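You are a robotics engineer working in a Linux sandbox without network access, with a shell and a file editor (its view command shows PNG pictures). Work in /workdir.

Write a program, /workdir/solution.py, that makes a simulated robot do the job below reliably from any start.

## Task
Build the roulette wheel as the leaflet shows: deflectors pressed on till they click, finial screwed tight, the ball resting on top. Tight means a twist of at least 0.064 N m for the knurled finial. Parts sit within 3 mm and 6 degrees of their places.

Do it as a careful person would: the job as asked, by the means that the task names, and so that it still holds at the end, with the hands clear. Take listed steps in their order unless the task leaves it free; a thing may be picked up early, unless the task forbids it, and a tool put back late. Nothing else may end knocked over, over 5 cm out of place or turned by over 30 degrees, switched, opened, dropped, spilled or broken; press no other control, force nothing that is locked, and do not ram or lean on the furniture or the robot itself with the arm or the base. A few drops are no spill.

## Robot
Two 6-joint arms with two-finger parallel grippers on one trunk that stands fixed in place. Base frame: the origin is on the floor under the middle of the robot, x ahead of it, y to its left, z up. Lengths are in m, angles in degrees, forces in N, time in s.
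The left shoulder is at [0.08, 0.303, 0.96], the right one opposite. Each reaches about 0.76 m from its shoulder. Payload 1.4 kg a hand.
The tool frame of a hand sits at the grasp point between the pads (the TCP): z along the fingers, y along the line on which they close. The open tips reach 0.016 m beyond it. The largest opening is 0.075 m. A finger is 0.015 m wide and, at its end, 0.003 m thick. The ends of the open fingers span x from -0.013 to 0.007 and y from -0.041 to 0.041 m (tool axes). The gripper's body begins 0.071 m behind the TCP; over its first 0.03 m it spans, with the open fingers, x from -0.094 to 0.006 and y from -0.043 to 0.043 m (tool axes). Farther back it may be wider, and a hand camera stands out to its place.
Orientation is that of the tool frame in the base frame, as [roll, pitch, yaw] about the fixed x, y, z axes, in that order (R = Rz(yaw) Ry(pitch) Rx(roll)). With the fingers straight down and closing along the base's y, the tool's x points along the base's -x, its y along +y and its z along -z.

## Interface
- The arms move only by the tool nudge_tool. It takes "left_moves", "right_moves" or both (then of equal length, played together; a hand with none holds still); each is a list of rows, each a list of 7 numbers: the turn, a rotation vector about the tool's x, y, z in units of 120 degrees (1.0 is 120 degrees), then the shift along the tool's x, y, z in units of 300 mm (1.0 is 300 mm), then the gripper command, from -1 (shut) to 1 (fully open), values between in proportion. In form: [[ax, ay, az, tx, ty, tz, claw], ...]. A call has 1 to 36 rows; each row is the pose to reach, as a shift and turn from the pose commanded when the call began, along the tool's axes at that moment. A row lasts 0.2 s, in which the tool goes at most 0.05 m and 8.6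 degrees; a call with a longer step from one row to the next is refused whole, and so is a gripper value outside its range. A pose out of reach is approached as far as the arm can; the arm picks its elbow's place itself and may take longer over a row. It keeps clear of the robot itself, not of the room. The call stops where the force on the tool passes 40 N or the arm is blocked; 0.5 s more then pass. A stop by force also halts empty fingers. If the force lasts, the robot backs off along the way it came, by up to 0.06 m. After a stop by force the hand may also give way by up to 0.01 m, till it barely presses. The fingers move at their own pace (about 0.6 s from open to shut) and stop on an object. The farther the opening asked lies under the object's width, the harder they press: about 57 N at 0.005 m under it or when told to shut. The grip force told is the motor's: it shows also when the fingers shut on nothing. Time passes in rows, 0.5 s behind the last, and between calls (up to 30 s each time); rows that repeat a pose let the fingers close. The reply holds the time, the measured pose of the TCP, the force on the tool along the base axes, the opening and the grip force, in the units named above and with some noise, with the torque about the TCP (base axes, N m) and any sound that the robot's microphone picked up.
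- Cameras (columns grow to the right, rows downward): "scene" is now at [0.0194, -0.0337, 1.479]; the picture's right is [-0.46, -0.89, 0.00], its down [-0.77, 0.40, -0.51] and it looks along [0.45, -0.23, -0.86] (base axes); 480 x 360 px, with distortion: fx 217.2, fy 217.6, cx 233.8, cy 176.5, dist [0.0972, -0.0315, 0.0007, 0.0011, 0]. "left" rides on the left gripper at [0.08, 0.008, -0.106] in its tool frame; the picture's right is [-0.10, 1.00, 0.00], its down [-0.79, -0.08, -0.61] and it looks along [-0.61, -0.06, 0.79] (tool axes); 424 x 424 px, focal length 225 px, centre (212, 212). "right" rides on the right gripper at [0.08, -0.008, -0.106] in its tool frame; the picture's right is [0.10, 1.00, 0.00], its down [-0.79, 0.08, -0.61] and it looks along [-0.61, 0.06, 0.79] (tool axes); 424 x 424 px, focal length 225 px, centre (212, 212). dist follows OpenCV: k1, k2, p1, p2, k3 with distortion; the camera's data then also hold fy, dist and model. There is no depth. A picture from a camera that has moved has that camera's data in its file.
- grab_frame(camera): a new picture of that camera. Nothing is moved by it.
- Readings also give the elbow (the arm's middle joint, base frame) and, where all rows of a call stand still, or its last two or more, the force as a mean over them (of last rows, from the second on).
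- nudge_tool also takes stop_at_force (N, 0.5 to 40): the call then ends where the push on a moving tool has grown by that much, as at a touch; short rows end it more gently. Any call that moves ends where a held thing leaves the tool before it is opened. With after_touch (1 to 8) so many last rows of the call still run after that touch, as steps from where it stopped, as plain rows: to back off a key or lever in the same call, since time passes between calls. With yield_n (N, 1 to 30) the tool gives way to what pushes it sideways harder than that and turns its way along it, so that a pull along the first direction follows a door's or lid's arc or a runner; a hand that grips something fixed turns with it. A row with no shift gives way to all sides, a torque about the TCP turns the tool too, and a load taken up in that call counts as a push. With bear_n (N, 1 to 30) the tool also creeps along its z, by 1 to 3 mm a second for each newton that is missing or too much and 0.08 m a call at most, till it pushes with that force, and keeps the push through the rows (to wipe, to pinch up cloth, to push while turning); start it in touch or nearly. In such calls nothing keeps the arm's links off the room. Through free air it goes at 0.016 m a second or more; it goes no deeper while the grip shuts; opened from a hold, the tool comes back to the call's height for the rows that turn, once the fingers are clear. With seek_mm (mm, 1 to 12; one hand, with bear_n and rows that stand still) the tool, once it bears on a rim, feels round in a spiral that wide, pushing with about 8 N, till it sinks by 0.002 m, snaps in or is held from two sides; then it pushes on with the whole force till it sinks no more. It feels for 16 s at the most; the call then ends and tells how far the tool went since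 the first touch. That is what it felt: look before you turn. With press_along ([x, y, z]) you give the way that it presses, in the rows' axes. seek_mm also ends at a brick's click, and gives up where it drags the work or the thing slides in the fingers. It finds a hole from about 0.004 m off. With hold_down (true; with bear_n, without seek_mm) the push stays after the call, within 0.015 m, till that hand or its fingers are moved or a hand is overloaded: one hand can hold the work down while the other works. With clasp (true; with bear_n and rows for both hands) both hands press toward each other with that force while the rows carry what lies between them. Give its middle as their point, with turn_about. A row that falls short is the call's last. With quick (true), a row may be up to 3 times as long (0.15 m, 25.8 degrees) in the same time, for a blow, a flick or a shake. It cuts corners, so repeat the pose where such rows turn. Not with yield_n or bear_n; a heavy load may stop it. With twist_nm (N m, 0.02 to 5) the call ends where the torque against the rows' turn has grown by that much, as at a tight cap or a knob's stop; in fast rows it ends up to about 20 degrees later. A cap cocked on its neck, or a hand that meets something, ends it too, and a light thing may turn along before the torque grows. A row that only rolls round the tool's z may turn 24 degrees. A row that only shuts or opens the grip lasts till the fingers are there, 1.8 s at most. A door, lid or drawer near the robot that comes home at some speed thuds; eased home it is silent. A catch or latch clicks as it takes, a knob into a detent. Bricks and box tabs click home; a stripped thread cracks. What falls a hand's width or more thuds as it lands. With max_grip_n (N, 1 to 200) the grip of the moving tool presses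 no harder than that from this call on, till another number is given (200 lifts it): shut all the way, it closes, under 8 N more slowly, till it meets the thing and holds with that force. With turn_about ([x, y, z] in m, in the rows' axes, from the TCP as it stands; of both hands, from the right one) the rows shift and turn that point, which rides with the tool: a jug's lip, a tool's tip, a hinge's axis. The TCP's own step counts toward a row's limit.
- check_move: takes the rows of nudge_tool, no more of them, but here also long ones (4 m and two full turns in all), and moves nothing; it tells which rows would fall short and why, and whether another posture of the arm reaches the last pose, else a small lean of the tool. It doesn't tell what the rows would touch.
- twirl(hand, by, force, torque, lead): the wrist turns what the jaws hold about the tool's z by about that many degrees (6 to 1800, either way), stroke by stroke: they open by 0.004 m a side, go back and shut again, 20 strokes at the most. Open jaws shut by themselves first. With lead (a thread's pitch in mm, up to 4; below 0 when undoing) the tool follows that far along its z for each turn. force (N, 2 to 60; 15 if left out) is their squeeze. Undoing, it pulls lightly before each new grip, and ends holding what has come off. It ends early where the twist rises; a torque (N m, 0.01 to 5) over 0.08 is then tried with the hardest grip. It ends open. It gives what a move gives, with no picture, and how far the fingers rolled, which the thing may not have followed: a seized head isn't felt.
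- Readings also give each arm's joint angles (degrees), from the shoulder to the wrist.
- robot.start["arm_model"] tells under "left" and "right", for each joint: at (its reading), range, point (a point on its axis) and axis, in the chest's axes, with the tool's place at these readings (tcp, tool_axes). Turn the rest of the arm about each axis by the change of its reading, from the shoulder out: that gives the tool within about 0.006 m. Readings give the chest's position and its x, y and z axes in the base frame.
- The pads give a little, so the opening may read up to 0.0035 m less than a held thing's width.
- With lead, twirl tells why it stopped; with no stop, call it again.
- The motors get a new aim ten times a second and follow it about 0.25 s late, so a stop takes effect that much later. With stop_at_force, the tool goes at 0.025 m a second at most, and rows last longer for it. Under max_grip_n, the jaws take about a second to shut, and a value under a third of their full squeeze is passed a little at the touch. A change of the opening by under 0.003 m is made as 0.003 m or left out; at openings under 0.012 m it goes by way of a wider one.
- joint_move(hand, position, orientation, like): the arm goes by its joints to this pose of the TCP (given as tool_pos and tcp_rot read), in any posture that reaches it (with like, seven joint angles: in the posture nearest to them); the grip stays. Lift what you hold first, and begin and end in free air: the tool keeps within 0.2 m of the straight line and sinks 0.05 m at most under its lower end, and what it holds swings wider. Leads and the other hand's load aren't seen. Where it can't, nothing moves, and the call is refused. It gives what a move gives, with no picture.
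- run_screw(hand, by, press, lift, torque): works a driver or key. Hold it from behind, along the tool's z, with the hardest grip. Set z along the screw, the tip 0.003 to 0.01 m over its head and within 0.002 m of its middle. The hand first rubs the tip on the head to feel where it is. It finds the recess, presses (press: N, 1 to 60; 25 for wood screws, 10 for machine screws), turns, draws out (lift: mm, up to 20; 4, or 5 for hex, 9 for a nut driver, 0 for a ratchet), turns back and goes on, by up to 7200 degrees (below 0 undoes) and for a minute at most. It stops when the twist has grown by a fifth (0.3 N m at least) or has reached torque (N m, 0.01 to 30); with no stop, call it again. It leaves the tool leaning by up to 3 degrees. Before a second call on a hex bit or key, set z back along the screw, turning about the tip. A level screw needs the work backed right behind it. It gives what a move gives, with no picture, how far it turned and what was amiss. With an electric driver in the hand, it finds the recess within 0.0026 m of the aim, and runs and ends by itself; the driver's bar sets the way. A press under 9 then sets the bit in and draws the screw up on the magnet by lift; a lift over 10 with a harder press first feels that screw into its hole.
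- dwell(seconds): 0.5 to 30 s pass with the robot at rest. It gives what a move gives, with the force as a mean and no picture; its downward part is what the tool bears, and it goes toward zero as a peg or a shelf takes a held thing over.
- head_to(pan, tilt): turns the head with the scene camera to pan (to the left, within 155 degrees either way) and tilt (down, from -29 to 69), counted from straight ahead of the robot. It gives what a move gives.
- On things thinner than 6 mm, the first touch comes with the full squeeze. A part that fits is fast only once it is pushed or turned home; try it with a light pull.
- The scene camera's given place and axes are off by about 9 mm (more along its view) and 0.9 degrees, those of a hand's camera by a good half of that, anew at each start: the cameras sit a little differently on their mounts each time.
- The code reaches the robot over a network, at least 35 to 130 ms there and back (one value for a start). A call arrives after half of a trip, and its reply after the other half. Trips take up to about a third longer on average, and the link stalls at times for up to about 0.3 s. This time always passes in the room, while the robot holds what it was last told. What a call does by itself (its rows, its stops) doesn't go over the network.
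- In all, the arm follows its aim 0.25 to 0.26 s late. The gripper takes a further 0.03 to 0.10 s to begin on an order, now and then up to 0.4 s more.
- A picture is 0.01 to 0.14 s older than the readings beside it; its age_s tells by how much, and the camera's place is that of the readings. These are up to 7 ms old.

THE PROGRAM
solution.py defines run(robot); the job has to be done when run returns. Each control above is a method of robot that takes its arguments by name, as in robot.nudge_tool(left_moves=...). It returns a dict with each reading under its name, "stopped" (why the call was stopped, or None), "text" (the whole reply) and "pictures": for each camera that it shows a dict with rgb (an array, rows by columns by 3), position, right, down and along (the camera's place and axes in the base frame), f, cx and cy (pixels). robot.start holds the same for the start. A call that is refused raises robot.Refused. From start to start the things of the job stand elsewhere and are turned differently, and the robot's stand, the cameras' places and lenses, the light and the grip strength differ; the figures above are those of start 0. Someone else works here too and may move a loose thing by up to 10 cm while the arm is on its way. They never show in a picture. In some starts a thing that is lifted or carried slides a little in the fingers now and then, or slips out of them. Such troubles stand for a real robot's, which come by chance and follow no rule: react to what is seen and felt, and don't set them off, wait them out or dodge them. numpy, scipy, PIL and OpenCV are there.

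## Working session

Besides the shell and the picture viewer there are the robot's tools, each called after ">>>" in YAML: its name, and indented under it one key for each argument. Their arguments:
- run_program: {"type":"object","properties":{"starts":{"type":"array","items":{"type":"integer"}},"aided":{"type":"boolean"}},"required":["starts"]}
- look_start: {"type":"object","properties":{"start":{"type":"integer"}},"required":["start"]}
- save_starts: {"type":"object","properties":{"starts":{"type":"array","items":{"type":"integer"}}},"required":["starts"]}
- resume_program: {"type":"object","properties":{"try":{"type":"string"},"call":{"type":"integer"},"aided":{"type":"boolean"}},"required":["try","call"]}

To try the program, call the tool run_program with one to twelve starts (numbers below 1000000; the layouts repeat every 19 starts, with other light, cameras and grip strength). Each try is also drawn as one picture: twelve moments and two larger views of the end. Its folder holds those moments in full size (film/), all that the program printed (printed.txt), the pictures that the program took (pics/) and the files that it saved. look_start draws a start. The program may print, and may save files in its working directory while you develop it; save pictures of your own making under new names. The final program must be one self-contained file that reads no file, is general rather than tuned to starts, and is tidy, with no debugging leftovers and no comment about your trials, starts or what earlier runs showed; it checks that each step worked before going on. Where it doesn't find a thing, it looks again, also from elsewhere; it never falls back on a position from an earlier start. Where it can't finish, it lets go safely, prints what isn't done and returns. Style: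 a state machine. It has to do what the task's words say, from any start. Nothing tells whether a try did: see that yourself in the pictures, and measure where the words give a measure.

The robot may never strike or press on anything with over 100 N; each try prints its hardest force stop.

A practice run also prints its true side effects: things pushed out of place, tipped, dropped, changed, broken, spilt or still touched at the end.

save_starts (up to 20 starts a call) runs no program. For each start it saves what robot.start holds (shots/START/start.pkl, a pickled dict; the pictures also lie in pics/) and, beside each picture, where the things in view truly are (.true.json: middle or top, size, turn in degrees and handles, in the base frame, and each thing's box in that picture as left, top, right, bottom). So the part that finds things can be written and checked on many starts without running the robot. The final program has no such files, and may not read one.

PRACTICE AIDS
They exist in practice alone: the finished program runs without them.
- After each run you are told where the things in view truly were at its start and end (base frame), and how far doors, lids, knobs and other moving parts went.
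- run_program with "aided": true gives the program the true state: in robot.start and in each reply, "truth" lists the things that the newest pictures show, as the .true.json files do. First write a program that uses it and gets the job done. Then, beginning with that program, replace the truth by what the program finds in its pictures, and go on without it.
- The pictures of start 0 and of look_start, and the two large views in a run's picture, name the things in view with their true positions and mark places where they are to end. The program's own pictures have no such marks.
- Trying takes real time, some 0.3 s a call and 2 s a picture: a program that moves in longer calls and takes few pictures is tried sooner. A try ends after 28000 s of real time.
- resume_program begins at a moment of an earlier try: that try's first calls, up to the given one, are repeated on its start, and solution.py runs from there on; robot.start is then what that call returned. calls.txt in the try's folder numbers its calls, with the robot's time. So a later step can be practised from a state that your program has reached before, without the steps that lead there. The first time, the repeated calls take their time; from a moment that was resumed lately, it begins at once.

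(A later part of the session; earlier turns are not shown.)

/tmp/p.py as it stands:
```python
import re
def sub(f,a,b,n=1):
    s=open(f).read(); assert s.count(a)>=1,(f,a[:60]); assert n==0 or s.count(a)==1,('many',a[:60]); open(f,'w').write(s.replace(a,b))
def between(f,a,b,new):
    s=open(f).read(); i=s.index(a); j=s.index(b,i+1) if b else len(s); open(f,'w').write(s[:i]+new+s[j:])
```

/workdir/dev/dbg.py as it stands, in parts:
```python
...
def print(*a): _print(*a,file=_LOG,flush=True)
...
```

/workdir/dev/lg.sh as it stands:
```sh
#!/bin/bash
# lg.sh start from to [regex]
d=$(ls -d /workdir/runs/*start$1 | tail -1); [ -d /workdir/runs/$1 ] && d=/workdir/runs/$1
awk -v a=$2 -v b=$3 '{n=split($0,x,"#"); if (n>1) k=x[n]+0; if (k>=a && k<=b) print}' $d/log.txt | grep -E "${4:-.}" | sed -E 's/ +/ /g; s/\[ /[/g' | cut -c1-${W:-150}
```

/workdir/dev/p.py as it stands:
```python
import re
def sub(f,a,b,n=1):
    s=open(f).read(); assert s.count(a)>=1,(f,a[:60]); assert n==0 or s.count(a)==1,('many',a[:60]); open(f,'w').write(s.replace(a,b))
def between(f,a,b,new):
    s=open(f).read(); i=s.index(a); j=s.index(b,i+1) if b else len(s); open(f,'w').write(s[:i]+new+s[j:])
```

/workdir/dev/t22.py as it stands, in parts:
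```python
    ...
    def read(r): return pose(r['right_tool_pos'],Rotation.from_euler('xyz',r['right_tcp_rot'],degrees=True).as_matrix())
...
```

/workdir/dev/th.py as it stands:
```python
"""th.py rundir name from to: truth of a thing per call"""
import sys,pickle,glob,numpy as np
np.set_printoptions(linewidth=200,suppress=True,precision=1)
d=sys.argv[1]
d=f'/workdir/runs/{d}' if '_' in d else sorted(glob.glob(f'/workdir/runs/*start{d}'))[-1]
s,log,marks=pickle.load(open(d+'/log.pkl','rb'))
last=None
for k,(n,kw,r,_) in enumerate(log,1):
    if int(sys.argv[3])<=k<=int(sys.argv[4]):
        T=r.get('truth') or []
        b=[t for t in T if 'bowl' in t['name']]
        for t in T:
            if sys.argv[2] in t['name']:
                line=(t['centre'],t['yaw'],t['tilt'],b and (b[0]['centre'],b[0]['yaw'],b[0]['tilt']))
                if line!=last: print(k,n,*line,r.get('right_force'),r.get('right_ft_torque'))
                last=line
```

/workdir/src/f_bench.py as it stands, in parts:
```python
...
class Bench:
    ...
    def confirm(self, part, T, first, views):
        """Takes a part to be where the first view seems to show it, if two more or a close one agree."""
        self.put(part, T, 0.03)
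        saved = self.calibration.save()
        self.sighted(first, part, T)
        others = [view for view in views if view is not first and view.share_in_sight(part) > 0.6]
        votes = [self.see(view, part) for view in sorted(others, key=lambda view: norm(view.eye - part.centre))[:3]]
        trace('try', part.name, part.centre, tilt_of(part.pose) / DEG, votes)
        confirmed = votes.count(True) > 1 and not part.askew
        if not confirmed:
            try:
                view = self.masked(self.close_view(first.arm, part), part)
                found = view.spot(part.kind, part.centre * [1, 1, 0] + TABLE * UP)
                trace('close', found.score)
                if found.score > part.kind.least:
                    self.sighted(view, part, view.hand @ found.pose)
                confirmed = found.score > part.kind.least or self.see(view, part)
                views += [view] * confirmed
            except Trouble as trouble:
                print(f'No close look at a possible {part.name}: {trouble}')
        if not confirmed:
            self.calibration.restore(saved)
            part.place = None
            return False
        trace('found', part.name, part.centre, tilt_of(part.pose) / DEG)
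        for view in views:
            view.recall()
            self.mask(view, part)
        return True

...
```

```bash
cd /workdir && python3 - <<'E'
exec(open('dev/p.py').read())
sub('src/f_bench.py','''                views += [view] * confirmed
''','''                if confirmed:
                    views.append(view)
''')
E
grep -n TRUTH runs/040_start0/log.txt | grep -E 'wheel|cone|turret' | head -4; W=120 dev/lg.sh 0 400 553 'aligned|wriggle|lower|dab|STATE [FV]|height|gripped' | awk '/STATE FIT 4/{p=1} p' | head -50; python3 dev/th.py 0 cross 440 520 | cut -c1-130 | head -50;  python3 dev/th.py 0 wheel 330 520 | cut -c1-60 | tail -12
```

```text
415:  TRUTH numbered wheel [-0. -1. 47.] yaw -6.0 tilt 0
446:  TRUTH wooden cone [ 0.  0. 54.] yaw -73.0 tilt 0
484:  TRUTH brass turret [ 0.  0. 81.] yaw 138.0 tilt 0
STATE FIT 4 632.60 cpu 85 #424
aligned 43.00 [0.04 -0.07 -0.19 0.1 -0.18 0.14] #429
dab 0 [0.94 0.84 26.14] [-0. 0. 0.] [-0.6 0.4 -0.1] #439
aligned 25.00 [0.29 -0.05 -0.21 0.02 0.07 -0.06] #445
wriggle 13.00 [0.88 -0.11 17.9 ] [0.3 0.1 2.6] #446
lower 2.90 [1.15 -0.1 17.41] [1.6 -0.3 9.3] snap None #447
lower 2.90 [1.63 -0.87 17.25] [-1. 0.4 7.2] snap None #448
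lower 2.90 [0.87 -0.45 17.13] [1.3 0.3 7.4] snap None #449
aligned 25.00 [0.14 -0.19 0.43 -0.13 -0.22 -0.03] #454
wriggle 13.00 [0.32 -0.21 18.55] [2. -1. 2.9] #455
lower 3.55 [0.4 -0.23 17.84] [1.5 0.1 10. ] snap None #456
lower 1.55 [1.03 -1.03 17.63] [1.3 -0.2 8.9] snap None #457
lower 1.55 [0.55 -0.53 17.64] [1.9 0.6 6.5] snap None #458
aligned 25.00 [0.01 -0.15 0.35 -0.12 -0.17 -0.1 ] #461
wriggle 13.00 [-0.2 -0.22 17.83] [-0.4 0.2 2.2] #462
lower 2.83 [-0.09 -0.1 17.11] [-0.1 0.5 6.7] snap None #463
lower -1.17 [0.55 -0.88 16.75] [0.9 -0.3 9. ] snap None #464
lower -1.17 [-0.18 -0.04 16.7 ] [-1.3 0.3 7.3] snap None #465
aligned 25.00 [0.36 0.23 -0.02 0.06 0.16 -0.02] #469
wriggle 13.00 [0.72 -0.48 18.85] [1.5 0.5 2.5] #470
lower 3.85 [0.99 -0.4 18.1 ] [1.5 0.1 9.3] snap None #471
lower -2.15 [1.82 -1.28 17.49] [0.4 0.1 9.8] snap None #472
lower -2.15 [0.88 -0.32 17.35] [-0.3 1. 9.4] snap None #473
aligned 25.00 [-0.02 0.15 0.63 -0.03 -0.27 0.02] #479
wriggle 13.00 [0.57 -0.42 18.54] [-0.3 -0.2 2.1] #480
lower 3.54 [1.03 -0.46 18.24] [0.8 -0.3 8. ] snap None #481
lower -4.46 [1.71 -1.25 17.43] [-1.6 0.1 8.6] snap None #482
lower -4.46 [1.2 -0.71 17.11] [1.4 -0.1 9.3] snap None #483
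aligned 25.00 [0.32 -0.11 -0.65 0.02 -0.08 -0.04] #487
wriggle 13.00 [0.43 -0.21 18.81] [-0.7 1.1 2.5] #488
lower 3.81 [0.8 -0.27 18.21] [1.2 0. 8.5] snap None #489
lower -4.19 [1.43 -1.32 17.46] [-1.5 0.8 10.7] snap None #490
lower -4.19 [0.93 -0.56 17.17] [-0.8 0.6 10.7] snap None #491
aligned 25.00 [0.28 0.29 2.04 0.06 0.08 -0.14] #499
wriggle 13.00 [0.62 -0.03 19.17] [1. 0.1 4.4] #500
lower 4.17 [0.63 -0.03 18.47] [0.3 1.4 8.2] snap None #501
lower -3.83 [1.25 -1.68 17.56] [-1.8 0.9 9.7] snap None #502
lower -3.83 [1.18 -0.23 17.79] [2.1 0.5 11.2] snap None #503
gripped 5.00 56.60 [0.06 2.27 0.25 -0.51 -0.05 -0.25] #522
gripped 5.00 57.10 [-0.63 1.8 -0.84 -0.6 -0.18 0.31] #538
gripped 5.00 57.10 [0.59 1.8 -0.74 -0.36 0.02 0.33] #552
440 grab_frame [0.431, -0.382, 0.861] 180.0 1 ([0.434, -0.383, 0.797], -90.0, 0) None None
441 nudge_tool [0.431, -0.383, 0.858] -180.0 1 ([0.434, -0.383, 0.797], -90.0, 0) [1.1, -0.6, -0.3] [0.0, 0.01, 0.0]
442 nudge_tool [0.431, -0.383, 0.86] -180.0 1 ([0.434, -0.383, 0.797], -90.0, 0) [1.3, -0.5, -0.6] [0.04, -0.04, 0.0]
443 nudge_tool [0.431, -0.383, 0.86] -179.0 1 ([0.434, -0.383, 0.797], -90.0, 0) [-0.4, 0.8, -0.5] [-0.02, -0.01, 0.0]
444 nudge_tool [0.431, -0.383, 0.86] -180.0 1 ([0.434, -0.383, 0.797], -90.0, 0) [1.1, 0.5, -0.8] [0.01, -0.04, 0.02]
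446 nudge_tool [0.431, -0.383, 0.853] -180.0 1 ([0.434, -0.383, 0.797], -90.0, 0) [0.3, 0.1, 2.6] [0.02, -0.06, 0.01]
448 nudge_tool [0.432, -0.384, 0.853] -165.0 1 ([0.434, -0.383, 0.797], -90.0, 0) [-1.0, 0.4, 7.2] [0.04, -0.05, -0.03]
449 nudge_tool [0.431, -0.383, 0.853] -179.0 1 ([0.434, -0.383, 0.797], -90.0, 0) [1.3, 0.3, 7.4] [0.05, -0.04, -0.02]
451 nudge_tool [0.431, -0.383, 0.86] 179.0 2 ([0.434, -0.383, 0.797], -90.0, 0) [-4.9, 1.3, -0.3] [0.02, -0.02, 0.01]
452 nudge_tool [0.431, -0.383, 0.856] 178.0 2 ([0.434, -0.383, 0.797], -90.0, 0) [-1.0, 0.8, -1.2] [0.0, 0.01, 0.01]
454 nudge_tool [0.432, -0.384, 0.86] 178.0 1 ([0.434, -0.383, 0.797], -90.0, 0) [-1.7, 0.0, -0.6] [-0.01, -0.01, 0.02]
455 nudge_tool [0.431, -0.383, 0.853] 178.0 1 ([0.434, -0.383, 0.797], -90.0, 0) [2.0, -1.0, 2.9] [0.03, -0.06, 0.04]
457 nudge_tool [0.432, -0.385, 0.853] -167.0 1 ([0.434, -0.383, 0.797], -90.0, 0) [1.3, -0.2, 8.9] [0.04, -0.05, -0.04]
458 nudge_tool [0.431, -0.384, 0.853] 179.0 1 ([0.434, -0.383, 0.797], -90.0, 0) [1.9, 0.6, 6.5] [0.08, -0.05, 0.05]
460 nudge_tool [0.431, -0.383, 0.858] 179.0 1 ([0.434, -0.383, 0.797], -90.0, 0) [-0.5, 0.4, -1.7] [-0.03, -0.04, -0.03]
461 nudge_tool [0.431, -0.383, 0.86] 180.0 0 ([0.434, -0.383, 0.797], -90.0, 0) [1.2, -0.2, -0.7] [0.0, 0.01, 0.01]
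462 nudge_tool [0.431, -0.382, 0.853] -180.0 0 ([0.434, -0.383, 0.797], -90.0, 0) [-0.4, 0.2, 2.2] [0.03, -0.02, 0.02]
463 nudge_tool [0.431, -0.382, 0.853] 180.0 0 ([0.434, -0.383, 0.797], -90.0, 0) [-0.1, 0.5, 6.7] [0.0, -0.07, 0.0]
464 nudge_tool [0.432, -0.384, 0.853] -166.0 0 ([0.434, -0.383, 0.797], -90.0, 0) [0.9, -0.3, 9.0] [0.06, -0.03, -0.03]
465 nudge_tool [0.431, -0.383, 0.853] -180.0 1 ([0.434, -0.383, 0.797], -90.0, 0) [-1.3, 0.3, 7.3] [0.01, -0.07, 0.06]
467 nudge_tool [0.431, -0.383, 0.86] 179.0 2 ([0.434, -0.383, 0.797], -90.0, 0) [-0.9, 0.9, -0.6] [0.0, -0.01, 0.01]
468 nudge_tool [0.431, -0.383, 0.858] 178.0 2 ([0.434, -0.383, 0.797], -90.0, 0) [-1.1, 0.2, -0.7] [-0.01, -0.01, 0.03]
469 nudge_tool [0.431, -0.383, 0.859] 178.0 2 ([0.434, -0.383, 0.797], -90.0, 0) [3.0, 0.2, -0.4] [-0.02, 0.01, -0.04]
470 nudge_tool [0.432, -0.384, 0.853] 178.0 2 ([0.434, -0.383, 0.797], -90.0, 0) [1.5, 0.5, 2.5] [-0.01, -0.02, 0.02]
472 nudge_tool [0.433, -0.385, 0.853] -167.0 1 ([0.434, -0.383, 0.797], -90.0, 0) [0.4, 0.1, 9.8] [0.05, -0.05, -0.04]
473 nudge_tool [0.432, -0.384, 0.853] 179.0 1 ([0.434, -0.383, 0.797], -90.0, 0) [-0.3, 1.0, 9.4] [0.01, -0.06, 0.02]
475 nudge_tool [0.431, -0.383, 0.859] -179.0 1 ([0.434, -0.383, 0.797], -90.0, 0) [0.0, 0.5, 0.4] [-0.02, 0.0, -0.02]
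476 nudge_tool [0.431, -0.383, 0.856] -179.0 2 ([0.434, -0.383, 0.797], -90.0, 0) [2.3, -0.9, -0.5] [0.01, -0.06, -0.03]
477 nudge_tool [0.431, -0.383, 0.856] -180.0 2 ([0.434, -0.383, 0.797], -90.0, 0) [0.8, -0.9, -1.1] [0.02, 0.02, -0.01]
478 nudge_tool [0.431, -0.383, 0.858] -180.0 2 ([0.434, -0.383, 0.797], -90.0, 0) [1.9, -0.6, -1.6] [-0.05, -0.04, -0.04]
479 nudge_tool [0.431, -0.383, 0.859] -179.0 2 ([0.434, -0.383, 0.797], -90.0, 0) [2.7, 0.4, -0.1] [0.05, -0.04, 0.02]
480 nudge_tool [0.431, -0.383, 0.853] -179.0 1 ([0.434, -0.383, 0.797], -90.0, 0) [-0.3, -0.2, 2.1] [0.02, -0.04, 0.04]
482 nudge_tool [0.432, -0.385, 0.853] -165.0 1 ([0.434, -0.383, 0.797], -90.0, 0) [-1.6, 0.1, 8.6] [0.08, -0.09, -0.02]
483 nudge_tool [0.431, -0.383, 0.853] -179.0 1 ([0.434, -0.383, 0.797], -90.0, 0) [1.4, -0.1, 9.3] [0.1, -0.08, 0.0]
485 nudge_tool [0.431, -0.383, 0.86] -180.0 1 ([0.434, -0.383, 0.797], -90.0, 0) [-3.5, 1.0, -1.1] [0.01, -0.06, 0.01]
487 nudge_tool [0.431, -0.383, 0.858] -180.0 1 ([0.434, -0.383, 0.797], -90.0, 0) [1.4, 0.3, -0.4] [-0.01, -0.02, 0.02]
488 nudge_tool [0.431, -0.383, 0.853] -180.0 1 ([0.434, -0.383, 0.797], -90.0, 0) [-0.7, 1.1, 2.5] [0.03, -0.09, 0.01]
490 nudge_tool [0.432, -0.384, 0.853] -165.0 1 ([0.434, -0.383, 0.797], -90.0, 0) [-1.5, 0.8, 10.7] [0.09, -0.12, -0.02]
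491 nudge_tool [0.431, -0.383, 0.853] -179.0 1 ([0.434, -0.383, 0.797], -90.0, 0) [-0.8, 0.6, 10.7] [0.05, -0.05, 0.02]
493 nudge_tool [0.431, -0.383, 0.856] -180.0 2 ([0.434, -0.383, 0.797], -90.0, 0) [-0.9, 0.9, -1.0] [-0.02, 0.01, -0.01]
494 nudge_tool [0.431, -0.384, 0.857] 180.0 2 ([0.434, -0.383, 0.797], -90.0, 0) [3.4, 0.8, -1.2] [-0.01, -0.03, -0.01]
495 nudge_tool [0.431, -0.384, 0.857] -180.0 2 ([0.434, -0.383, 0.797], -90.0, 0) [1.9, 1.3, 0.1] [-0.01, 0.01, -0.02]
496 nudge_tool [0.431, -0.384, 0.857] 180.0 2 ([0.434, -0.383, 0.797], -90.0, 0) [-0.9, -0.9, -0.9] [0.02, -0.03, 0.06]
497 nudge_tool [0.431, -0.384, 0.857] -180.0 2 ([0.434, -0.383, 0.797], -90.0, 0) [-0.9, 1.2, -2.5] [0.0, -0.04, 0.01]
498 nudge_tool [0.431, -0.383, 0.858] 180.0 2 ([0.434, -0.383, 0.797], -90.0, 0) [0.3, -0.5, -1.0] [0.02, -0.03, 0.02]
499 nudge_tool [0.431, -0.383, 0.861] -180.0 2 ([0.434, -0.383, 0.797], -90.0, 0) [-3.0, 0.5, -1.6] [-0.02, -0.05, 0.03]
500 nudge_tool [0.431, -0.383, 0.853] -180.0 2 ([0.434, -0.383, 0.797], -90.0, 0) [1.0, 0.1, 4.4] [0.07, -0.04, -0.02]
502 nudge_tool [0.432, -0.384, 0.853] -165.0 1 ([0.434, -0.383, 0.797], -90.0, 0) [-1.8, 0.9, 9.7] [0.07, -0.03, -0.02]
503 nudge_tool [0.431, -0.383, 0.853] -180.0 1 ([0.434, -0.383, 0.797], -90.0, 0) [2.1, 0.5, 11.2] [0.07, -0.05, -0.02]
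505 nudge_tool [0.434, -0.383, 0.834] 176.0 0 ([0.434, -0.383, 0.797], -90.0, 0) [0.5, -0.2, -0.3] [0.01, 0.04, 0.01]
330 nudge_tool [0.434, -0.383, 0.843] -96.0 1 ([0.434, -0.38
331 nudge_tool [0.434, -0.383, 0.828] -96.0 1 ([0.434, -0.38
332 nudge_tool [0.434, -0.383, 0.814] -96.0 1 ([0.434, -0.38
333 nudge_tool [0.434, -0.383, 0.799] -96.0 1 ([0.434, -0.38
334 nudge_tool [0.434, -0.383, 0.785] -96.0 1 ([0.434, -0.38
335 nudge_tool [0.434, -0.383, 0.782] -96.0 1 ([0.434, -0.38
337 nudge_tool [0.433, -0.383, 0.782] -96.0 0 ([0.434, -0.38
364 nudge_tool [0.434, -0.383, 0.782] -96.0 0 ([0.434, -0.38
365 nudge_tool [0.433, -0.383, 0.782] -96.0 0 ([0.434, -0.38
367 nudge_tool [0.434, -0.383, 0.782] -96.0 0 ([0.434, -0.38
```

```bash
cd /workdir && sed -n '/def feel/,/def dabs/p' dev/bak/s036/k_fitting.py | head -24; W=120 dev/lg.sh 0 405 440 'held|gripped|see cross|settled'; python3 dev/th.py 0 cross 418 432 | cut -c1-60; python3 dev/th.py 0 wheel 1 329 | cut -c1-60;  W=120 dev/lg.sh 0 290 329 'held|gripped|see wheel|settled'; python3 dev/ov.py 0 70 422:cross 428:cross 440:cross 450:cross
```

```text
    def feel(self, carry, radius):
        """Rubs the part round in a spiral, with the push that it has; gives the height as above."""
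        arm, u = carry.arm, np.arange(1, 33) / 32
        spiral = radius * np.minimum(u / 0.8, (1 - u) / 0.1).clip(0, 1)[:, None] * level(u * 8 * math.pi)
        arm.send(pose(pos(arm.command) + spiral, axes(arm.command)), touching=True)
        trace('feel', self.offset(carry) / MM, arm.force, arm.sounds)
        return self.offset(carry)[2]

    def dabs(self, carry):
see cross 0.69 180 16.58 [0.76 1.69 -6. -0.07 0.1 0.46] #413
see cross 0.66 201 11.25 [1.45 0.44 -3.41 -0.21 0.02 0.08] #416
settled [1.4 0.45 1.3 -0. -0.2 0.2 ] #417
see cross 0.63 218 7.56 [1.08 0.07 -0.94 -0.28 -0.41 0.47] #418
settled [0.2 -0.29 0.3 -0.14 -0.05 -0.25] #419
see cross 0.58 228 4.71 [0.49 -0.18 -1.02 -0.2 -0.27 0.24] #420
settled [-0.43 -0.32 -0.07 -0.04 0.16 -0. ] #421
see cross 0.55 237 2.29 [0.19 -0.15 0.22 -0.16 -0.28 0.08] #422
gripped 21.20 56.80 [-0.81 0.4 0.34 -0.04 -0.3 -0.01] #423
held 0.69 144 [-3.04 0.39 -0.8 -0.02 1.74 0.04] #428
held 0.72 148 [-2.65 -0.02 -0.38 0.03 0.74 -0.71] #430
held 0.70 143 [-3.62 0.34 -1.06 -0. 0.15 0.11] #439
held 0.70 143 [-3.53 0.38 -1.08 -0.03 0.3 0.13] #440
418 grab_frame [0.44, -0.15, 0.74] 177.0 0 ([0.434, -0.383, 
423 nudge_tool [0.442, -0.151, 0.741] 177.0 1 ([0.434, -0.38
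424 nudge_tool [0.442, -0.151, 0.777] 177.0 1 ([0.434, -0.38
425 nudge_tool [0.441, -0.151, 0.804] 177.0 2 ([0.434, -0.38
426 nudge_tool [0.435, -0.378, 0.918] -179.0 2 ([0.434, -0.3
427 nudge_tool [0.437, -0.381, 0.895] -179.0 1 ([0.434, -0.3
428 grab_frame [0.437, -0.381, 0.894] -179.0 1 ([0.434, -0.3
429 nudge_tool [0.431, -0.384, 0.878] -180.0 1 ([0.434, -0.3
430 grab_frame [0.43, -0.384, 0.878] -180.0 1 ([0.434, -0.38
431 nudge_tool [0.432, -0.383, 0.87] 180.0 0 ([0.434, -0.383
1 nudge_tool [0.505, -0.65, 0.752] -94.0 0 ([0.434, -0.383, 
315 nudge_tool [0.505, -0.65, 0.752] -95.0 0 ([0.434, -0.383
316 nudge_tool [0.501, -0.647, 0.78] -99.0 1 ([0.434, -0.383
317 nudge_tool [0.498, -0.644, 0.805] -99.0 2 ([0.434, -0.38
318 nudge_tool [0.435, -0.384, 0.929] -96.0 1 ([0.434, -0.38
319 nudge_tool [0.435, -0.384, 0.904] -96.0 0 ([0.434, -0.38
320 grab_frame [0.435, -0.384, 0.903] -96.0 0 ([0.434, -0.38
321 nudge_tool [0.434, -0.382, 0.888] -97.0 1 ([0.434, -0.38
323 nudge_tool [0.434, -0.382, 0.879] -97.0 1 ([0.434, -0.38
324 nudge_tool [0.432, -0.381, 0.868] -97.0 2 ([0.434, -0.38
327 nudge_tool [0.434, -0.384, 0.87] -96.0 0 ([0.434, -0.383
328 nudge_tool [0.434, -0.383, 0.87] -96.0 1 ([0.434, -0.383
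329 nudge_tool [0.433, -0.383, 0.857] -96.0 1 ([0.434, -0.38
see wheel 0.81 288 3.28 [0.25 -1.37 -1.24 -0.3 -0.15 -0.06] #305
see wheel 0.95 248 4.02 [0.52 -0.47 -0.21 -0.27 -0.31 -0. ] #308
settled [-1.88 -0.19 -1.25 0.16 0.29 -0.07] #309
see wheel 0.92 259 3.27 [-0.49 0.13 -0.35 -0.14 -0.15 -0.01] #310
settled [0.11 -1.29 0.41 -0.13 -0.1 -0.14] #311
see wheel 0.91 271 3.43 [0.5 -0.14 -0.61 -0.1 -0.14 0.01] #312
settled [0.18 -0.04 0.73 0.04 -0.01 0.17] #313
see wheel 0.86 266 2.02 [0.06 -0.34 0.13 -0.13 -0.11 -0.01] #314
gripped 22.40 56.70 [-0.71 -0.19 -2.77 0.05 0.14 0.15] #315
held 0.89 208 [-0.7 -0.16 0.37 0.14 -0.03 -0.74] #320
held 0.88 208 [-0.68 -0.17 0.37 0.13 -0.01 -0.72] #322
held 0.85 207 [-0.75 -0.01 0.04 -0.02 -0.2 0.12] #325
held 0.86 207 [-0.62 -0.03 -0.03 -0.03 -0.09 0.15] #326
```

View /workdir/pics/z.png

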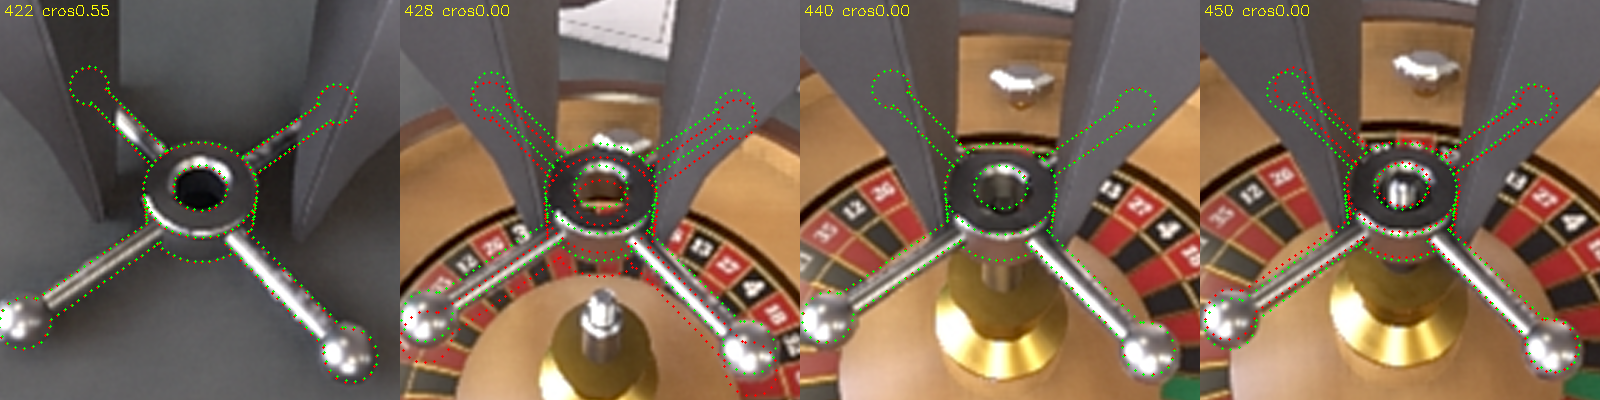

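```bash
cd /workdir && cat dev/rp.py | head -40; cat > solution.py <<'E'
import os
def run(robot):
    print(os.getcwd(), os.path.exists('/workdir/runs/040_start0/log.pkl'), os.listdir('.'))
E
```

```text
"""replay(run, upto): runs the run's own program on its logged replies; returns the namespace"""
import pickle,os,sys,glob
class Stop(BaseException): pass
class Fake:
    class Refused(Exception): pass
    def __init__(s,start,log,upto): s.start=start; s.log=log; s.k=0; s.upto=upto
    def __getattr__(s,name):
        def call(**kw):
            if s.k>=min(s.upto,len(s.log)): raise Stop()
            n,_,rep,_=s.log[s.k]; s.k+=1
            assert n==name,(n,name,s.k)
            if 'refused' in rep: raise s.Refused(rep['refused'])
            return rep
        return call
def rundir(r): return sorted(glob.glob(f'/workdir/runs/*_start{r}'))[-1] if str(r).isdigit() else f'/workdir/runs/{r}'
def replay(run,upto=10**9):
    d=rundir(run); start,log,_=pickle.load(open(d+'/log.pkl','rb'))
    src=open(d+'/solution.py').read(); src=src[:src.index('import pickle, time')]+open('/workdir/dev/dbg.py').read()
    w='/tmp/rp/'+os.path.basename(d); os.makedirs(w,exist_ok=True); os.chdir(w); ns={'__name__':'__main__'}; exec(compile(src,'sol','exec'),ns)
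    try: ns['run'](Fake(start,log,upto))
    except Stop: pass
    os.chdir('/workdir'); return ns
if __name__=='__main__':
    ns=replay(sys.argv[1],int(sys.argv[2]) if len(sys.argv)>2 else 10**9); d=rundir(sys.argv[1])
    pickle.dump(ns['ROBOT'].marks,open(d+'/marks.pkl','wb')); os.system(f'cp /tmp/rp/{os.path.basename(d)}/log.txt {d}/log2.txt')
```

>>> resume_program:
  try: "037_start0"
  call: 352

```text
start 0: the program ran to its end; ended at 543 s after 0 calls; force stops 0; side effects: rw bearing is still touched; picture: runs/041_start0/film.png
truly, at the start (base frame, m): roulette bowl middle [0.434, -0.383, 0.797], turned -90.0 degrees; white spacer middle [0.35, -0.636, 0.741], turned 166.0 degrees; ball bearing middle [0.315, -0.682, 0.74], turned -172.0 degrees; numbered wheel middle [0.505, -0.65, 0.752], turned -94.0 degrees; wooden cone middle [0.319, -0.162, 0.749], turned -94.0 degrees; brass turret middle [0.41, -0.05, 0.747], turned 104.0 degrees; cross handle middle [0.44, -0.15, 0.74], turned 177.0 degrees; red collar middle [0.562, -0.026, 0.738], turned -53.0 degrees; roulette ball middle [0.35, -0.57, 0.753], turned -119.0 degrees; knurled finial middle [0.581, -0.119, 0.747], turned -111.0 degrees; diamond deflector middle [0.468, -0.038, 0.74], turned 63.0 degrees; diamond deflector middle [0.504, 0.044, 0.74], turned 151.0 degrees; ball stand middle [0.35, -0.57, 0.741], turned -119.0 degrees; brown chip carrier middle [0.556, 0.67, 0.87], turned -60.0 degrees
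truly, at the end (base frame, m): roulette bowl middle [0.434, -0.383, 0.797], turned -90.0 degrees; white spacer middle [0.434, -0.383, 0.749], turned -155.0 degrees; ball bearing middle [0.433, -0.383, 0.848], turned -61.0 degrees; numbered wheel middle [0.505, -0.65, 0.752], turned -94.0 degrees; wooden cone middle [0.319, -0.162, 0.749], turned -94.0 degrees; brass turret middle [0.41, -0.05, 0.747], turned 104.0 degrees; cross handle middle [0.44, -0.15, 0.74], turned 177.0 degrees; red collar middle [0.562, -0.026, 0.738], turned -53.0 degrees; knurled finial middle [0.581, -0.119, 0.747], turned -111.0 degrees; diamond deflector middle [0.435, -0.487, 0.79], turned -89.0 degrees; diamond deflector middle [0.538, -0.382, 0.79], turned 90.0 degrees; diamond deflector middle [0.433, -0.279, 0.79], turned -89.0 degrees; roulette leaflet middle [0.755, -0.378, 0.868], turned -103.0 degrees; price card middle [0.578, 0.625, 0.96], turned -62.0 degrees
/workdir/runs/041_start0 True ['.link', 'solution.py', 'printed.txt']
```

```bash
cd /workdir; ls; cat mk.sh; wc -l src/*.py; ls runs | tail -12
```

```text
__pycache__
dev
layouts.txt
mk.sh
pics
runs
shots
solution.py
src
start0
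#!/bin/bash
# usage: mk.sh [dev files...]   builds solution.py
cd /workdir
cat src/[a-z]_*.py > solution.py
for f in "$@"; do cat dev/$f.py >> solution.py; done
python3 -m py_compile solution.py && wc -l solution.py
   201 src/a_math.py
     4 src/a_trace.py
   154 src/b_shapes.py
   203 src/c_models.py
   339 src/d_vision.py
   284 src/e_arm.py
   342 src/f_bench.py
   255 src/h_handling.py
   230 src/k_fitting.py
   151 src/z_machine.py
  2163 total
037_start15
037_start5
037_start8
038_start0
039_start0
040_start0
040_start1
040_start11
040_start15
040_start5
040_start8
041_start0
```

```bash
cd /workdir; cat src/k_fitting.py
```

```text
# -------------------------------------------------------------------------------------- fitting

class Fitter(Handler):
    """Fits the held part into the bowl.  Heights count from the part's goal."""
    TWIST, TWIST_GRIP, THREAD, THREAD_PITCH, MOST_STROKES = 0.11, 16, 6 * MM, 1 * MM, 50
    AIMS = np.array(5 * [(0, 0)] + [(1.5, 0), (-1.5, 0), (0, 1.5), (0, -1.5), (3, 0), (-3, 0)]) * MM
    SUNK = 3.3 * MM

    def hand_at(self, carry, height, aside=0.0):
        return pose(height * UP + aside) @ self.bowl.pose @ carry.goal @ inv(carry.part.place)

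    def offset(self, carry):
        return pos(carry.part.pose) - pos(self.bowl.pose @ carry.goal)

    def look(self, carry):
        """Where the part is from its goal, by sight."""
        self.check_grip(carry.arm)
        view = carry.arm.view()
        self.see_held(view)
        self.check_bowl(view)
        return self.offset(carry)

    def align(self, carry, height, within):
        self.look(carry)
        carry.arm.settle(self.hand_at(carry, height), within)
        trace('aligned', height / MM, gap(carry.arm.pose, self.hand_at(carry, height)) / spread(MM, DEG))

    def approach(self, carry):
        kind = carry.part.kind
        self.travel(carry.arm, self.hand_at(carry, max(SPINDLE_TOP, kind.gate) + 0.025 - kind.seat))
        self.align(carry, kind.gate - kind.seat + 0.012, 1.2 * MM)

    def lower(self, carry, height, aside=0.0, **options):
        """Lowers the part, which the soft arm does gently; gives the height at which it then is."""
        carry.arm.line(self.hand_at(carry, height, aside), touching=True, **options)
        trace('lower', height / MM, self.offset(carry) / MM, carry.arm.force, carry.arm.sounds, carry.arm.reply['stopped'])
        return self.offset(carry)[2]

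    def wriggle(self, carry, height):
        """Lowers the part slowly, in small circles, so that it finds its way over an edge."""
        arm, u = carry.arm, np.arange(1, 31) / 30
        circles = 2 * MM * np.minimum(u / 0.2, (1 - u) / 0.15).clip(0, 1)[:, None] * level(u * 8 * math.pi)
        step = gap(arm.command_for(self.hand_at(carry, height)), arm.command)
        path = moved(arm.command, np.outer(u, step))
        arm.send(pose(pos(path) + circles, axes(path)), touching=True)
        trace('wriggle', height / MM, self.offset(carry) / MM, arm.force)
        return self.offset(carry)[2]

    def twist(self, carry, height):
        """Presses the part down with a twist, for a close fit binds at some turns.  The wheel and cross go back."""
        arm, part, goal = carry.arm, carry.part, carry.goal
        carry.goal = max(goal @ upright((0, 0, 0), np.array([15, -15]) * DEG),
                         key=lambda T: arm.reaches(self.bowl.pose @ raised(T, height) @ inv(part.place)))
        reached = self.lower(carry, height)
        if part.kind.copies < 36:
            carry.goal = goal
            reached = self.lower(carry, height)
        return reached

    def dabs(self, carry):
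        """Dabs the part onto its peg or spindle till it holds fast; yields how far it sank and missed the aim.

        The camera cannot tell how far off the part is, but where it rests on the top, that is known.
        """
        arm, part, gate = carry.arm, carry.part, carry.part.kind.gate - carry.part.kind.seat
        self.approach(carry)
        self.look(carry)
        for count, (along, across) in enumerate(self.AIMS):
            aim = along * unit(np.cross(arm.pose[:3, 1], -UP)) + across * arm.pose[:3, 1]
            arm.dab(self.hand_at(carry, gate, aim))
            sunk = gate - self.look(carry)[2]
            trace('dab', count, self.offset(carry) / MM, aim / MM, arm.force)
            if sunk < (0 if count else self.SUNK):
                ray = pos(part.place) - pos(arm.mount)
                shift = pose(ray * sunk / (arm.pose[2, :3] @ ray))
                part.place, part.gripped = shift @ part.place, shift @ part.gripped
            trace('rests', self.offset(carry) / MM)
            yield sunk, norm((self.offset(carry) - aim)[:2])
            down = self.offset(carry)[2] < gate - self.SUNK
            self.lower(carry, gate + 5 * MM, self.offset(carry) * [1, 1, 0])
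            if down and arm.force[2] < -3.5:
                return
        raise Trouble(f'the {part.name} did not go on')

    def is_threaded(self, carry):
        offset = self.offset(carry)
        return norm(offset[:2]) < 5 * MM and offset[2] < carry.part.kind.gate - carry.part.kind.seat

    def engage(self, carry):
        """Gets the part onto the spindle."""
        for sunk, _ in self.dabs(carry):
            if sunk > self.SUNK:
                return

    def withdraw(self, carry, gap=4 * MM):
        arm = carry.arm
        arm.rise(0, touching=True)
        if arm.held:
            self.release(arm, gap)
        arm.rise(max(SPINDLE_TOP + TABLE + TIP + 0.015 - arm.pose[2, 3], 0.035))

    def press_on(self, carry):
        """Presses a deflector onto its peg till it clicks, or holds against a light pull."""
        carry.arm.sounds = ''
        for sunk, miss in self.dabs(carry):
            aside = self.offset(carry) * [1, 1, 0]
            for force in (8, 14, 22) if miss < 2 * MM or sunk > self.SUNK else ():
                self.lower(carry, 0, aside, push=-force * UP)
                if 'snap' in carry.arm.sounds or 'click' in carry.arm.sounds:
                    return self.withdraw(carry, 3 * MM)
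        self.lower(carry, 0, self.offset(carry) * [1, 1, 0])
        self.withdraw(carry, 3 * MM)

    def slide_down(self, carry):
        """Takes a ring over the spindle's shoulder and on as far as the hand can go."""
        kind = carry.part.kind
        shoulder, height, sticks = SHOULDER - kind.seat, self.offset(carry)[2], 0
        for _ in range(20):
            if height > shoulder - 7 * MM:
                self.align(carry, shoulder + 5 * MM, 0.5 * MM)
                height = self.wriggle(carry, shoulder - 7 * MM)
            target = max(height - 0.015, kind.drop - 4 * MM)
            height = self.lower(carry, target)
            if height > max(target + 5 * MM, kind.drop + 2 * MM):
                sticks += 1
                height = self.twist(carry, target - min(sticks - 1, 4) * 2 * MM)
            if height < kind.drop + 2 * MM:
                return
            if sticks > 6:
                break
        raise Trouble(f'the {kind.name} sticks on the spindle')

    def slide_on(self, carry):
        """A part on the spindle may hold on to the bowl, so it is always let go before the hand lifts."""
        if self.is_threaded(carry):
            self.twist(carry, self.offset(carry)[2])
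        else:
            self.engage(carry)
        try:
            self.slide_down(carry)
        finally:
            self.withdraw(carry)

    def stroke_ends(self, carry):
        """How far the hand can swing about the spindle, anticlockwise and clockwise."""
        arm, angles = carry.arm, np.arange(-200, 201, 5) * DEG
        hands = self.bowl.pose @ upright((0, 0, 0), angles) @ carry.goal @ inv(carry.part.place)
        barred = angles[(arm.reaches(hands) < 8 * DEG) | (self.room(hands, 0.036, self.things()) < 3 * MM)]
        return (min(barred[barred > 0].min(initial=4) - 5 * DEG, 100 * DEG),
                max(barred[barred < 0].max(initial=-4) + 5 * DEG, -100 * DEG))

    def swing_round(self, carry, start, end, height, **options):
        """Swings the hand about the spindle; gives the angle at which it then is."""
        arm, first = carry.arm, self.hand_at(carry, 0)

        def commands(u):
            turns = upright((0, 0, 0), start + u * (end - start))
            hands = raised(self.bowl.pose @ turns @ inv(self.bowl.pose) @ first, height)
            return arm.chain.forward(arm.joints_for(hands) + arm.sag)

        arm.send(arm.eased(commands), **options)
        return heading((inv(self.bowl.pose) @ arm.pose @ inv(first) @ self.bowl.pose)[:, 0])

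    def tighten(self, carry):
        """Turns the finial stroke by stroke, till it takes the twist twice running."""
        arm, (back, forth) = carry.arm, self.stroke_ends(carry)
        trace('ends', back / DEG, forth / DEG)
        angle, height, stops = 0.0, min(self.offset(carry)[2], self.THREAD), 0
        for _ in range(self.MOST_STROKES):
            reached = self.swing_round(carry, angle, forth, height - 3 * MM, touching=True, twist_nm=self.TWIST)
            height = max(height - self.THREAD_PITCH * (angle - reached) / (2 * math.pi), 0)
            stops = stops + 1 if arm.reply['stopped'] else 0
            trace('stroke', angle / DEG, reached / DEG, height / MM, self.offset(carry) / MM, arm.force, arm.reply[arm.side + '_ft_torque'], bool(arm.reply['stopped']))
            if stops > 1 and angle - reached < 20 * DEG:
                return
            arm.set_opening(carry.part.kind.width + 9 * MM)
            angle = self.swing_round(carry, reached, back, height)
            arm.settle(self.bowl.pose @ upright((0, 0, 0), angle) @ inv(self.bowl.pose) @ self.hand_at(carry, height),
                       1.2 * MM)
            arm.set_opening(0, max_grip_n=self.TWIST_GRIP)
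            if arm.opening < carry.part.kind.width - 6 * MM:
                break
        raise Trouble('the finial did not get tight')

    def screw_on(self, carry):
        if not self.is_threaded(carry):
            self.engage(carry)
        try:
            self.tighten(carry)
        finally:
            self.withdraw(carry)

    def lay_on(self, carry):
        """Lays the ball into the finial's cup."""
        self.approach(carry)
        self.align(carry, 4 * MM, 0.5 * MM)
        self.align(carry, 4 * MM, 0.5 * MM)
        self.lower(carry, -3 * MM)
        self.withdraw(carry, 5 * MM)

    def seen_height(self, view, part, goal):
        """How far above its goal a view shows a part, on the goal's axis, and how well."""
        self.check_bowl(view)
        shifts, best = grid(steps(MM, 0.5 * MM), steps(MM, 0.5 * MM), steps(4 * MM, 0.5 * MM)), (0.0, 0.0)
        for height in np.arange(0, part.kind.gate - part.kind.seat + 8 * MM, 8 * MM):
            T = raised(self.bowl.pose @ goal, height)
            edges = view.outline(part.shape, T, self.things(part))
            scores = view.score_shifts(edges, T, shifts, 0.7) * min(len(edges) / 25, 1)
            best = max(best, (scores.max(), height + shifts[scores.argmax(), 2]))
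        trace('height', part.name, best[0], best[1] / MM)
        return best[::-1]

    def is_home(self, carry):
        """Looks whether a part sits at its seat, or has dropped beyond the fingers; if not, notes where it is."""
        arm, part = carry.arm, carry.part
        for turn in (None, 40 * DEG, -40 * DEG):
            target = pos(self.bowl.pose @ carry.seat)
            view = arm.view() if turn is None else self.look_at(
                arm, target, 0.15 + SPINDLE_TOP - part.kind.seat, yaw=heading(target - arm.chain.base) + turn)
            height, score = self.seen_height(view, part, carry.goal)
            shows = score > (0.7 if part.name == 'ball' else 0.35)
            if shows and height < max(4.2 * MM, part.kind.drop - 4 * MM):
                part.place = carry.goal
                return True
        part.place, part.inspected = raised(carry.goal, height), True
        if not shows:
            self.lose(part)
        return False
```

```bash
cd /workdir; cat src/z_machine.py
```

```text
# ---------------------------------------------------------------------------- the state machine

State = Enum('State', 'START FIND_BOWL SURVEY CHOOSE SEARCH INSPECT PICK SET_DOWN FIT VERIFY RECOVER FINISH END')


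class Builder(Fitter):
    """Each state is the method of its name, and gives the next state."""
    ORDER = 'spacer', 'bearing', 'wheel', 'cone', 'turret', 'cross', 'collar', 'finial', 'ball'
    MOST_TROUBLES, MOST_CARRIES = 8, 12

    def __init__(self, robot):
        super().__init__(robot)
        pegs = [('deflector', PEG_RADIUS * level(angle)) for angle in QUARTERS]
        self.todo = [(KINDS[name], pose(place + KINDS[name].seat * UP))
                     for name, place in pegs + [(name, 0) for name in self.ORDER]]
        self.fitted = []
        self.carry = None
        self.troubles = self.carries = self.searches = 0

    def run(self):
        state = State.START
        while state is not State.END:
            trace('STATE', state.name, len(self.todo), self.arms[0].reply['clock'])
            try:
                state = getattr(self, 'on_' + state.name.lower())()
            except (Trouble, self.robot.Refused) as trouble:
                print(f'{state.name}: {trouble}')
                self.troubles += 1
                state = State.END if state is State.FINISH else State.RECOVER
        print('Not done: ' + ', '.join(kind.name for kind, _ in self.todo) if self.todo else 'The wheel is built.')

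    def on_start(self):
        self.park()
        return State.FIND_BOWL

    def on_find_bowl(self):
        self.find_bowl()
        return State.CHOOSE

    def on_survey(self):
        self.look_for_parts(pos(self.bowl.pose), 0.56, 0.33 if self.searches else 0.46)
        return State.CHOOSE

    def seats(self, kind):
        return [seat for other, seat in self.todo if other is kind]

    def options(self, kind):
        """Carries in their order of rank: to lay flat what leans, for the next step, to clear its way."""
        for arm in self.arms:
            if arm.held:
                if arm.held.kind is kind and self.bowl_found and self.troubles < (6 if kind.name == 'ball' else 2):
                    yield self.plan([arm.held], self.seats(kind))
                yield self.plan([arm.held], [])
                raise Trouble(f'no place for the {arm.held.name}')
        for part in self.loose():
            if part in self.suspects:
                yield Carry(np.inf, part)
        for part in self.loose():
            if part.askew:
                yield self.plan([part], self.seats(part.kind))
        wanted = [part for part in self.things(self.bowl, self.leaflet, *self.fitted) if part.kind is kind]
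        if wanted:
            yield self.plan(wanted, self.seats(kind))
        for part in wanted:
            if not part.inspected:
                yield Carry(np.inf, part)
        for other in self.in_the_way(wanted):
            yield self.plan([other], [])

    def on_choose(self):
        if not self.todo or self.carries > self.MOST_CARRIES:
            return State.FINISH
        holding = any(arm.held for arm in self.arms)
        if not self.bowl_found and not (holding and self.troubles > 1):
            return State.FIND_BOWL
        if self.border is None:
            return State.SURVEY
        if self.leads and not holding:
            return State.SEARCH
        self.carry = carry = next((carry for carry in self.options(self.todo[0][0]) if carry.part), None)
        if carry is None:
            return State.SEARCH
        trace('carry', carry.part.name, carry.cost, carry.arm and carry.arm.side, carry.arm and (carry.part.kind.pitch[carry.grasp[1]] / DEG), 'seat' if carry.seat is not None else 'table', None if carry.goal is None else pos(carry.goal))
        if carry.part.carrier in self.arms:
            return State.SET_DOWN if carry.seat is None else State.FIT
        return State.PICK if carry.part.inspected else State.INSPECT

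    def on_search(self):
        """Looks for missing parts where they may have got to, or else everywhere."""
        if self.leads:
            place = self.leads.pop()
            if any(part.place is None for part in self.parts):
                self.look_for_parts(place, 0.15, 0.36)
            return State.CHOOSE
        self.searches += 1
        if self.searches > 1:
            self.mistaken.clear()
        return State.SURVEY if self.searches < 4 else State.FINISH

    def on_inspect(self):
        part = self.carry.part
        self.suspects = [other for other in self.suspects if other is not part]
        part.inspected = len(part.tried) < 4 and self.inspect(part)
        if not part.inspected:
            print(f'The {part.name} is not where it seemed to be.')
            self.mistaken.setdefault(part.kind, []).append(pos(part.pose))
            self.lose(part)
        return State.CHOOSE

    def on_pick(self):
        self.carries += 1
        self.pick(self.carry)
        return State.SET_DOWN if self.carry.seat is None else State.FIT

    def on_set_down(self):
        self.set_down(self.carry)
        return State.CHOOSE

    def on_fit(self):
        way = {'deflector': self.press_on, 'finial': self.screw_on, 'ball': self.lay_on}
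        way.get(self.carry.part.name, self.slide_on)(self.carry)
        return State.VERIFY

    def on_verify(self):
        if not self.is_home(self.carry):
            raise Trouble(f'the {self.carry.part.name} is not at its seat')
        self.fitted.append(self.carry.part)
        self.todo = [step for step in self.todo if step[1] is not self.carry.seat]
        self.troubles = self.carries = self.searches = 0
        return State.CHOOSE

    def on_recover(self):
        if self.troubles > self.MOST_TROUBLES:
            return State.FINISH
        if self.working:
            self.working.rise(max(TABLE + SPINDLE_TOP + 0.05 - self.working.pose[2, 3], 0))
        return State.CHOOSE

    def on_finish(self):
        for arm in self.arms:
            carry = arm.held and self.plan([arm.held], [])
            if carry and carry.part:
                self.set_down(carry)
        self.use(None)
        return State.END


def run(robot):
    Builder(robot).run()
```

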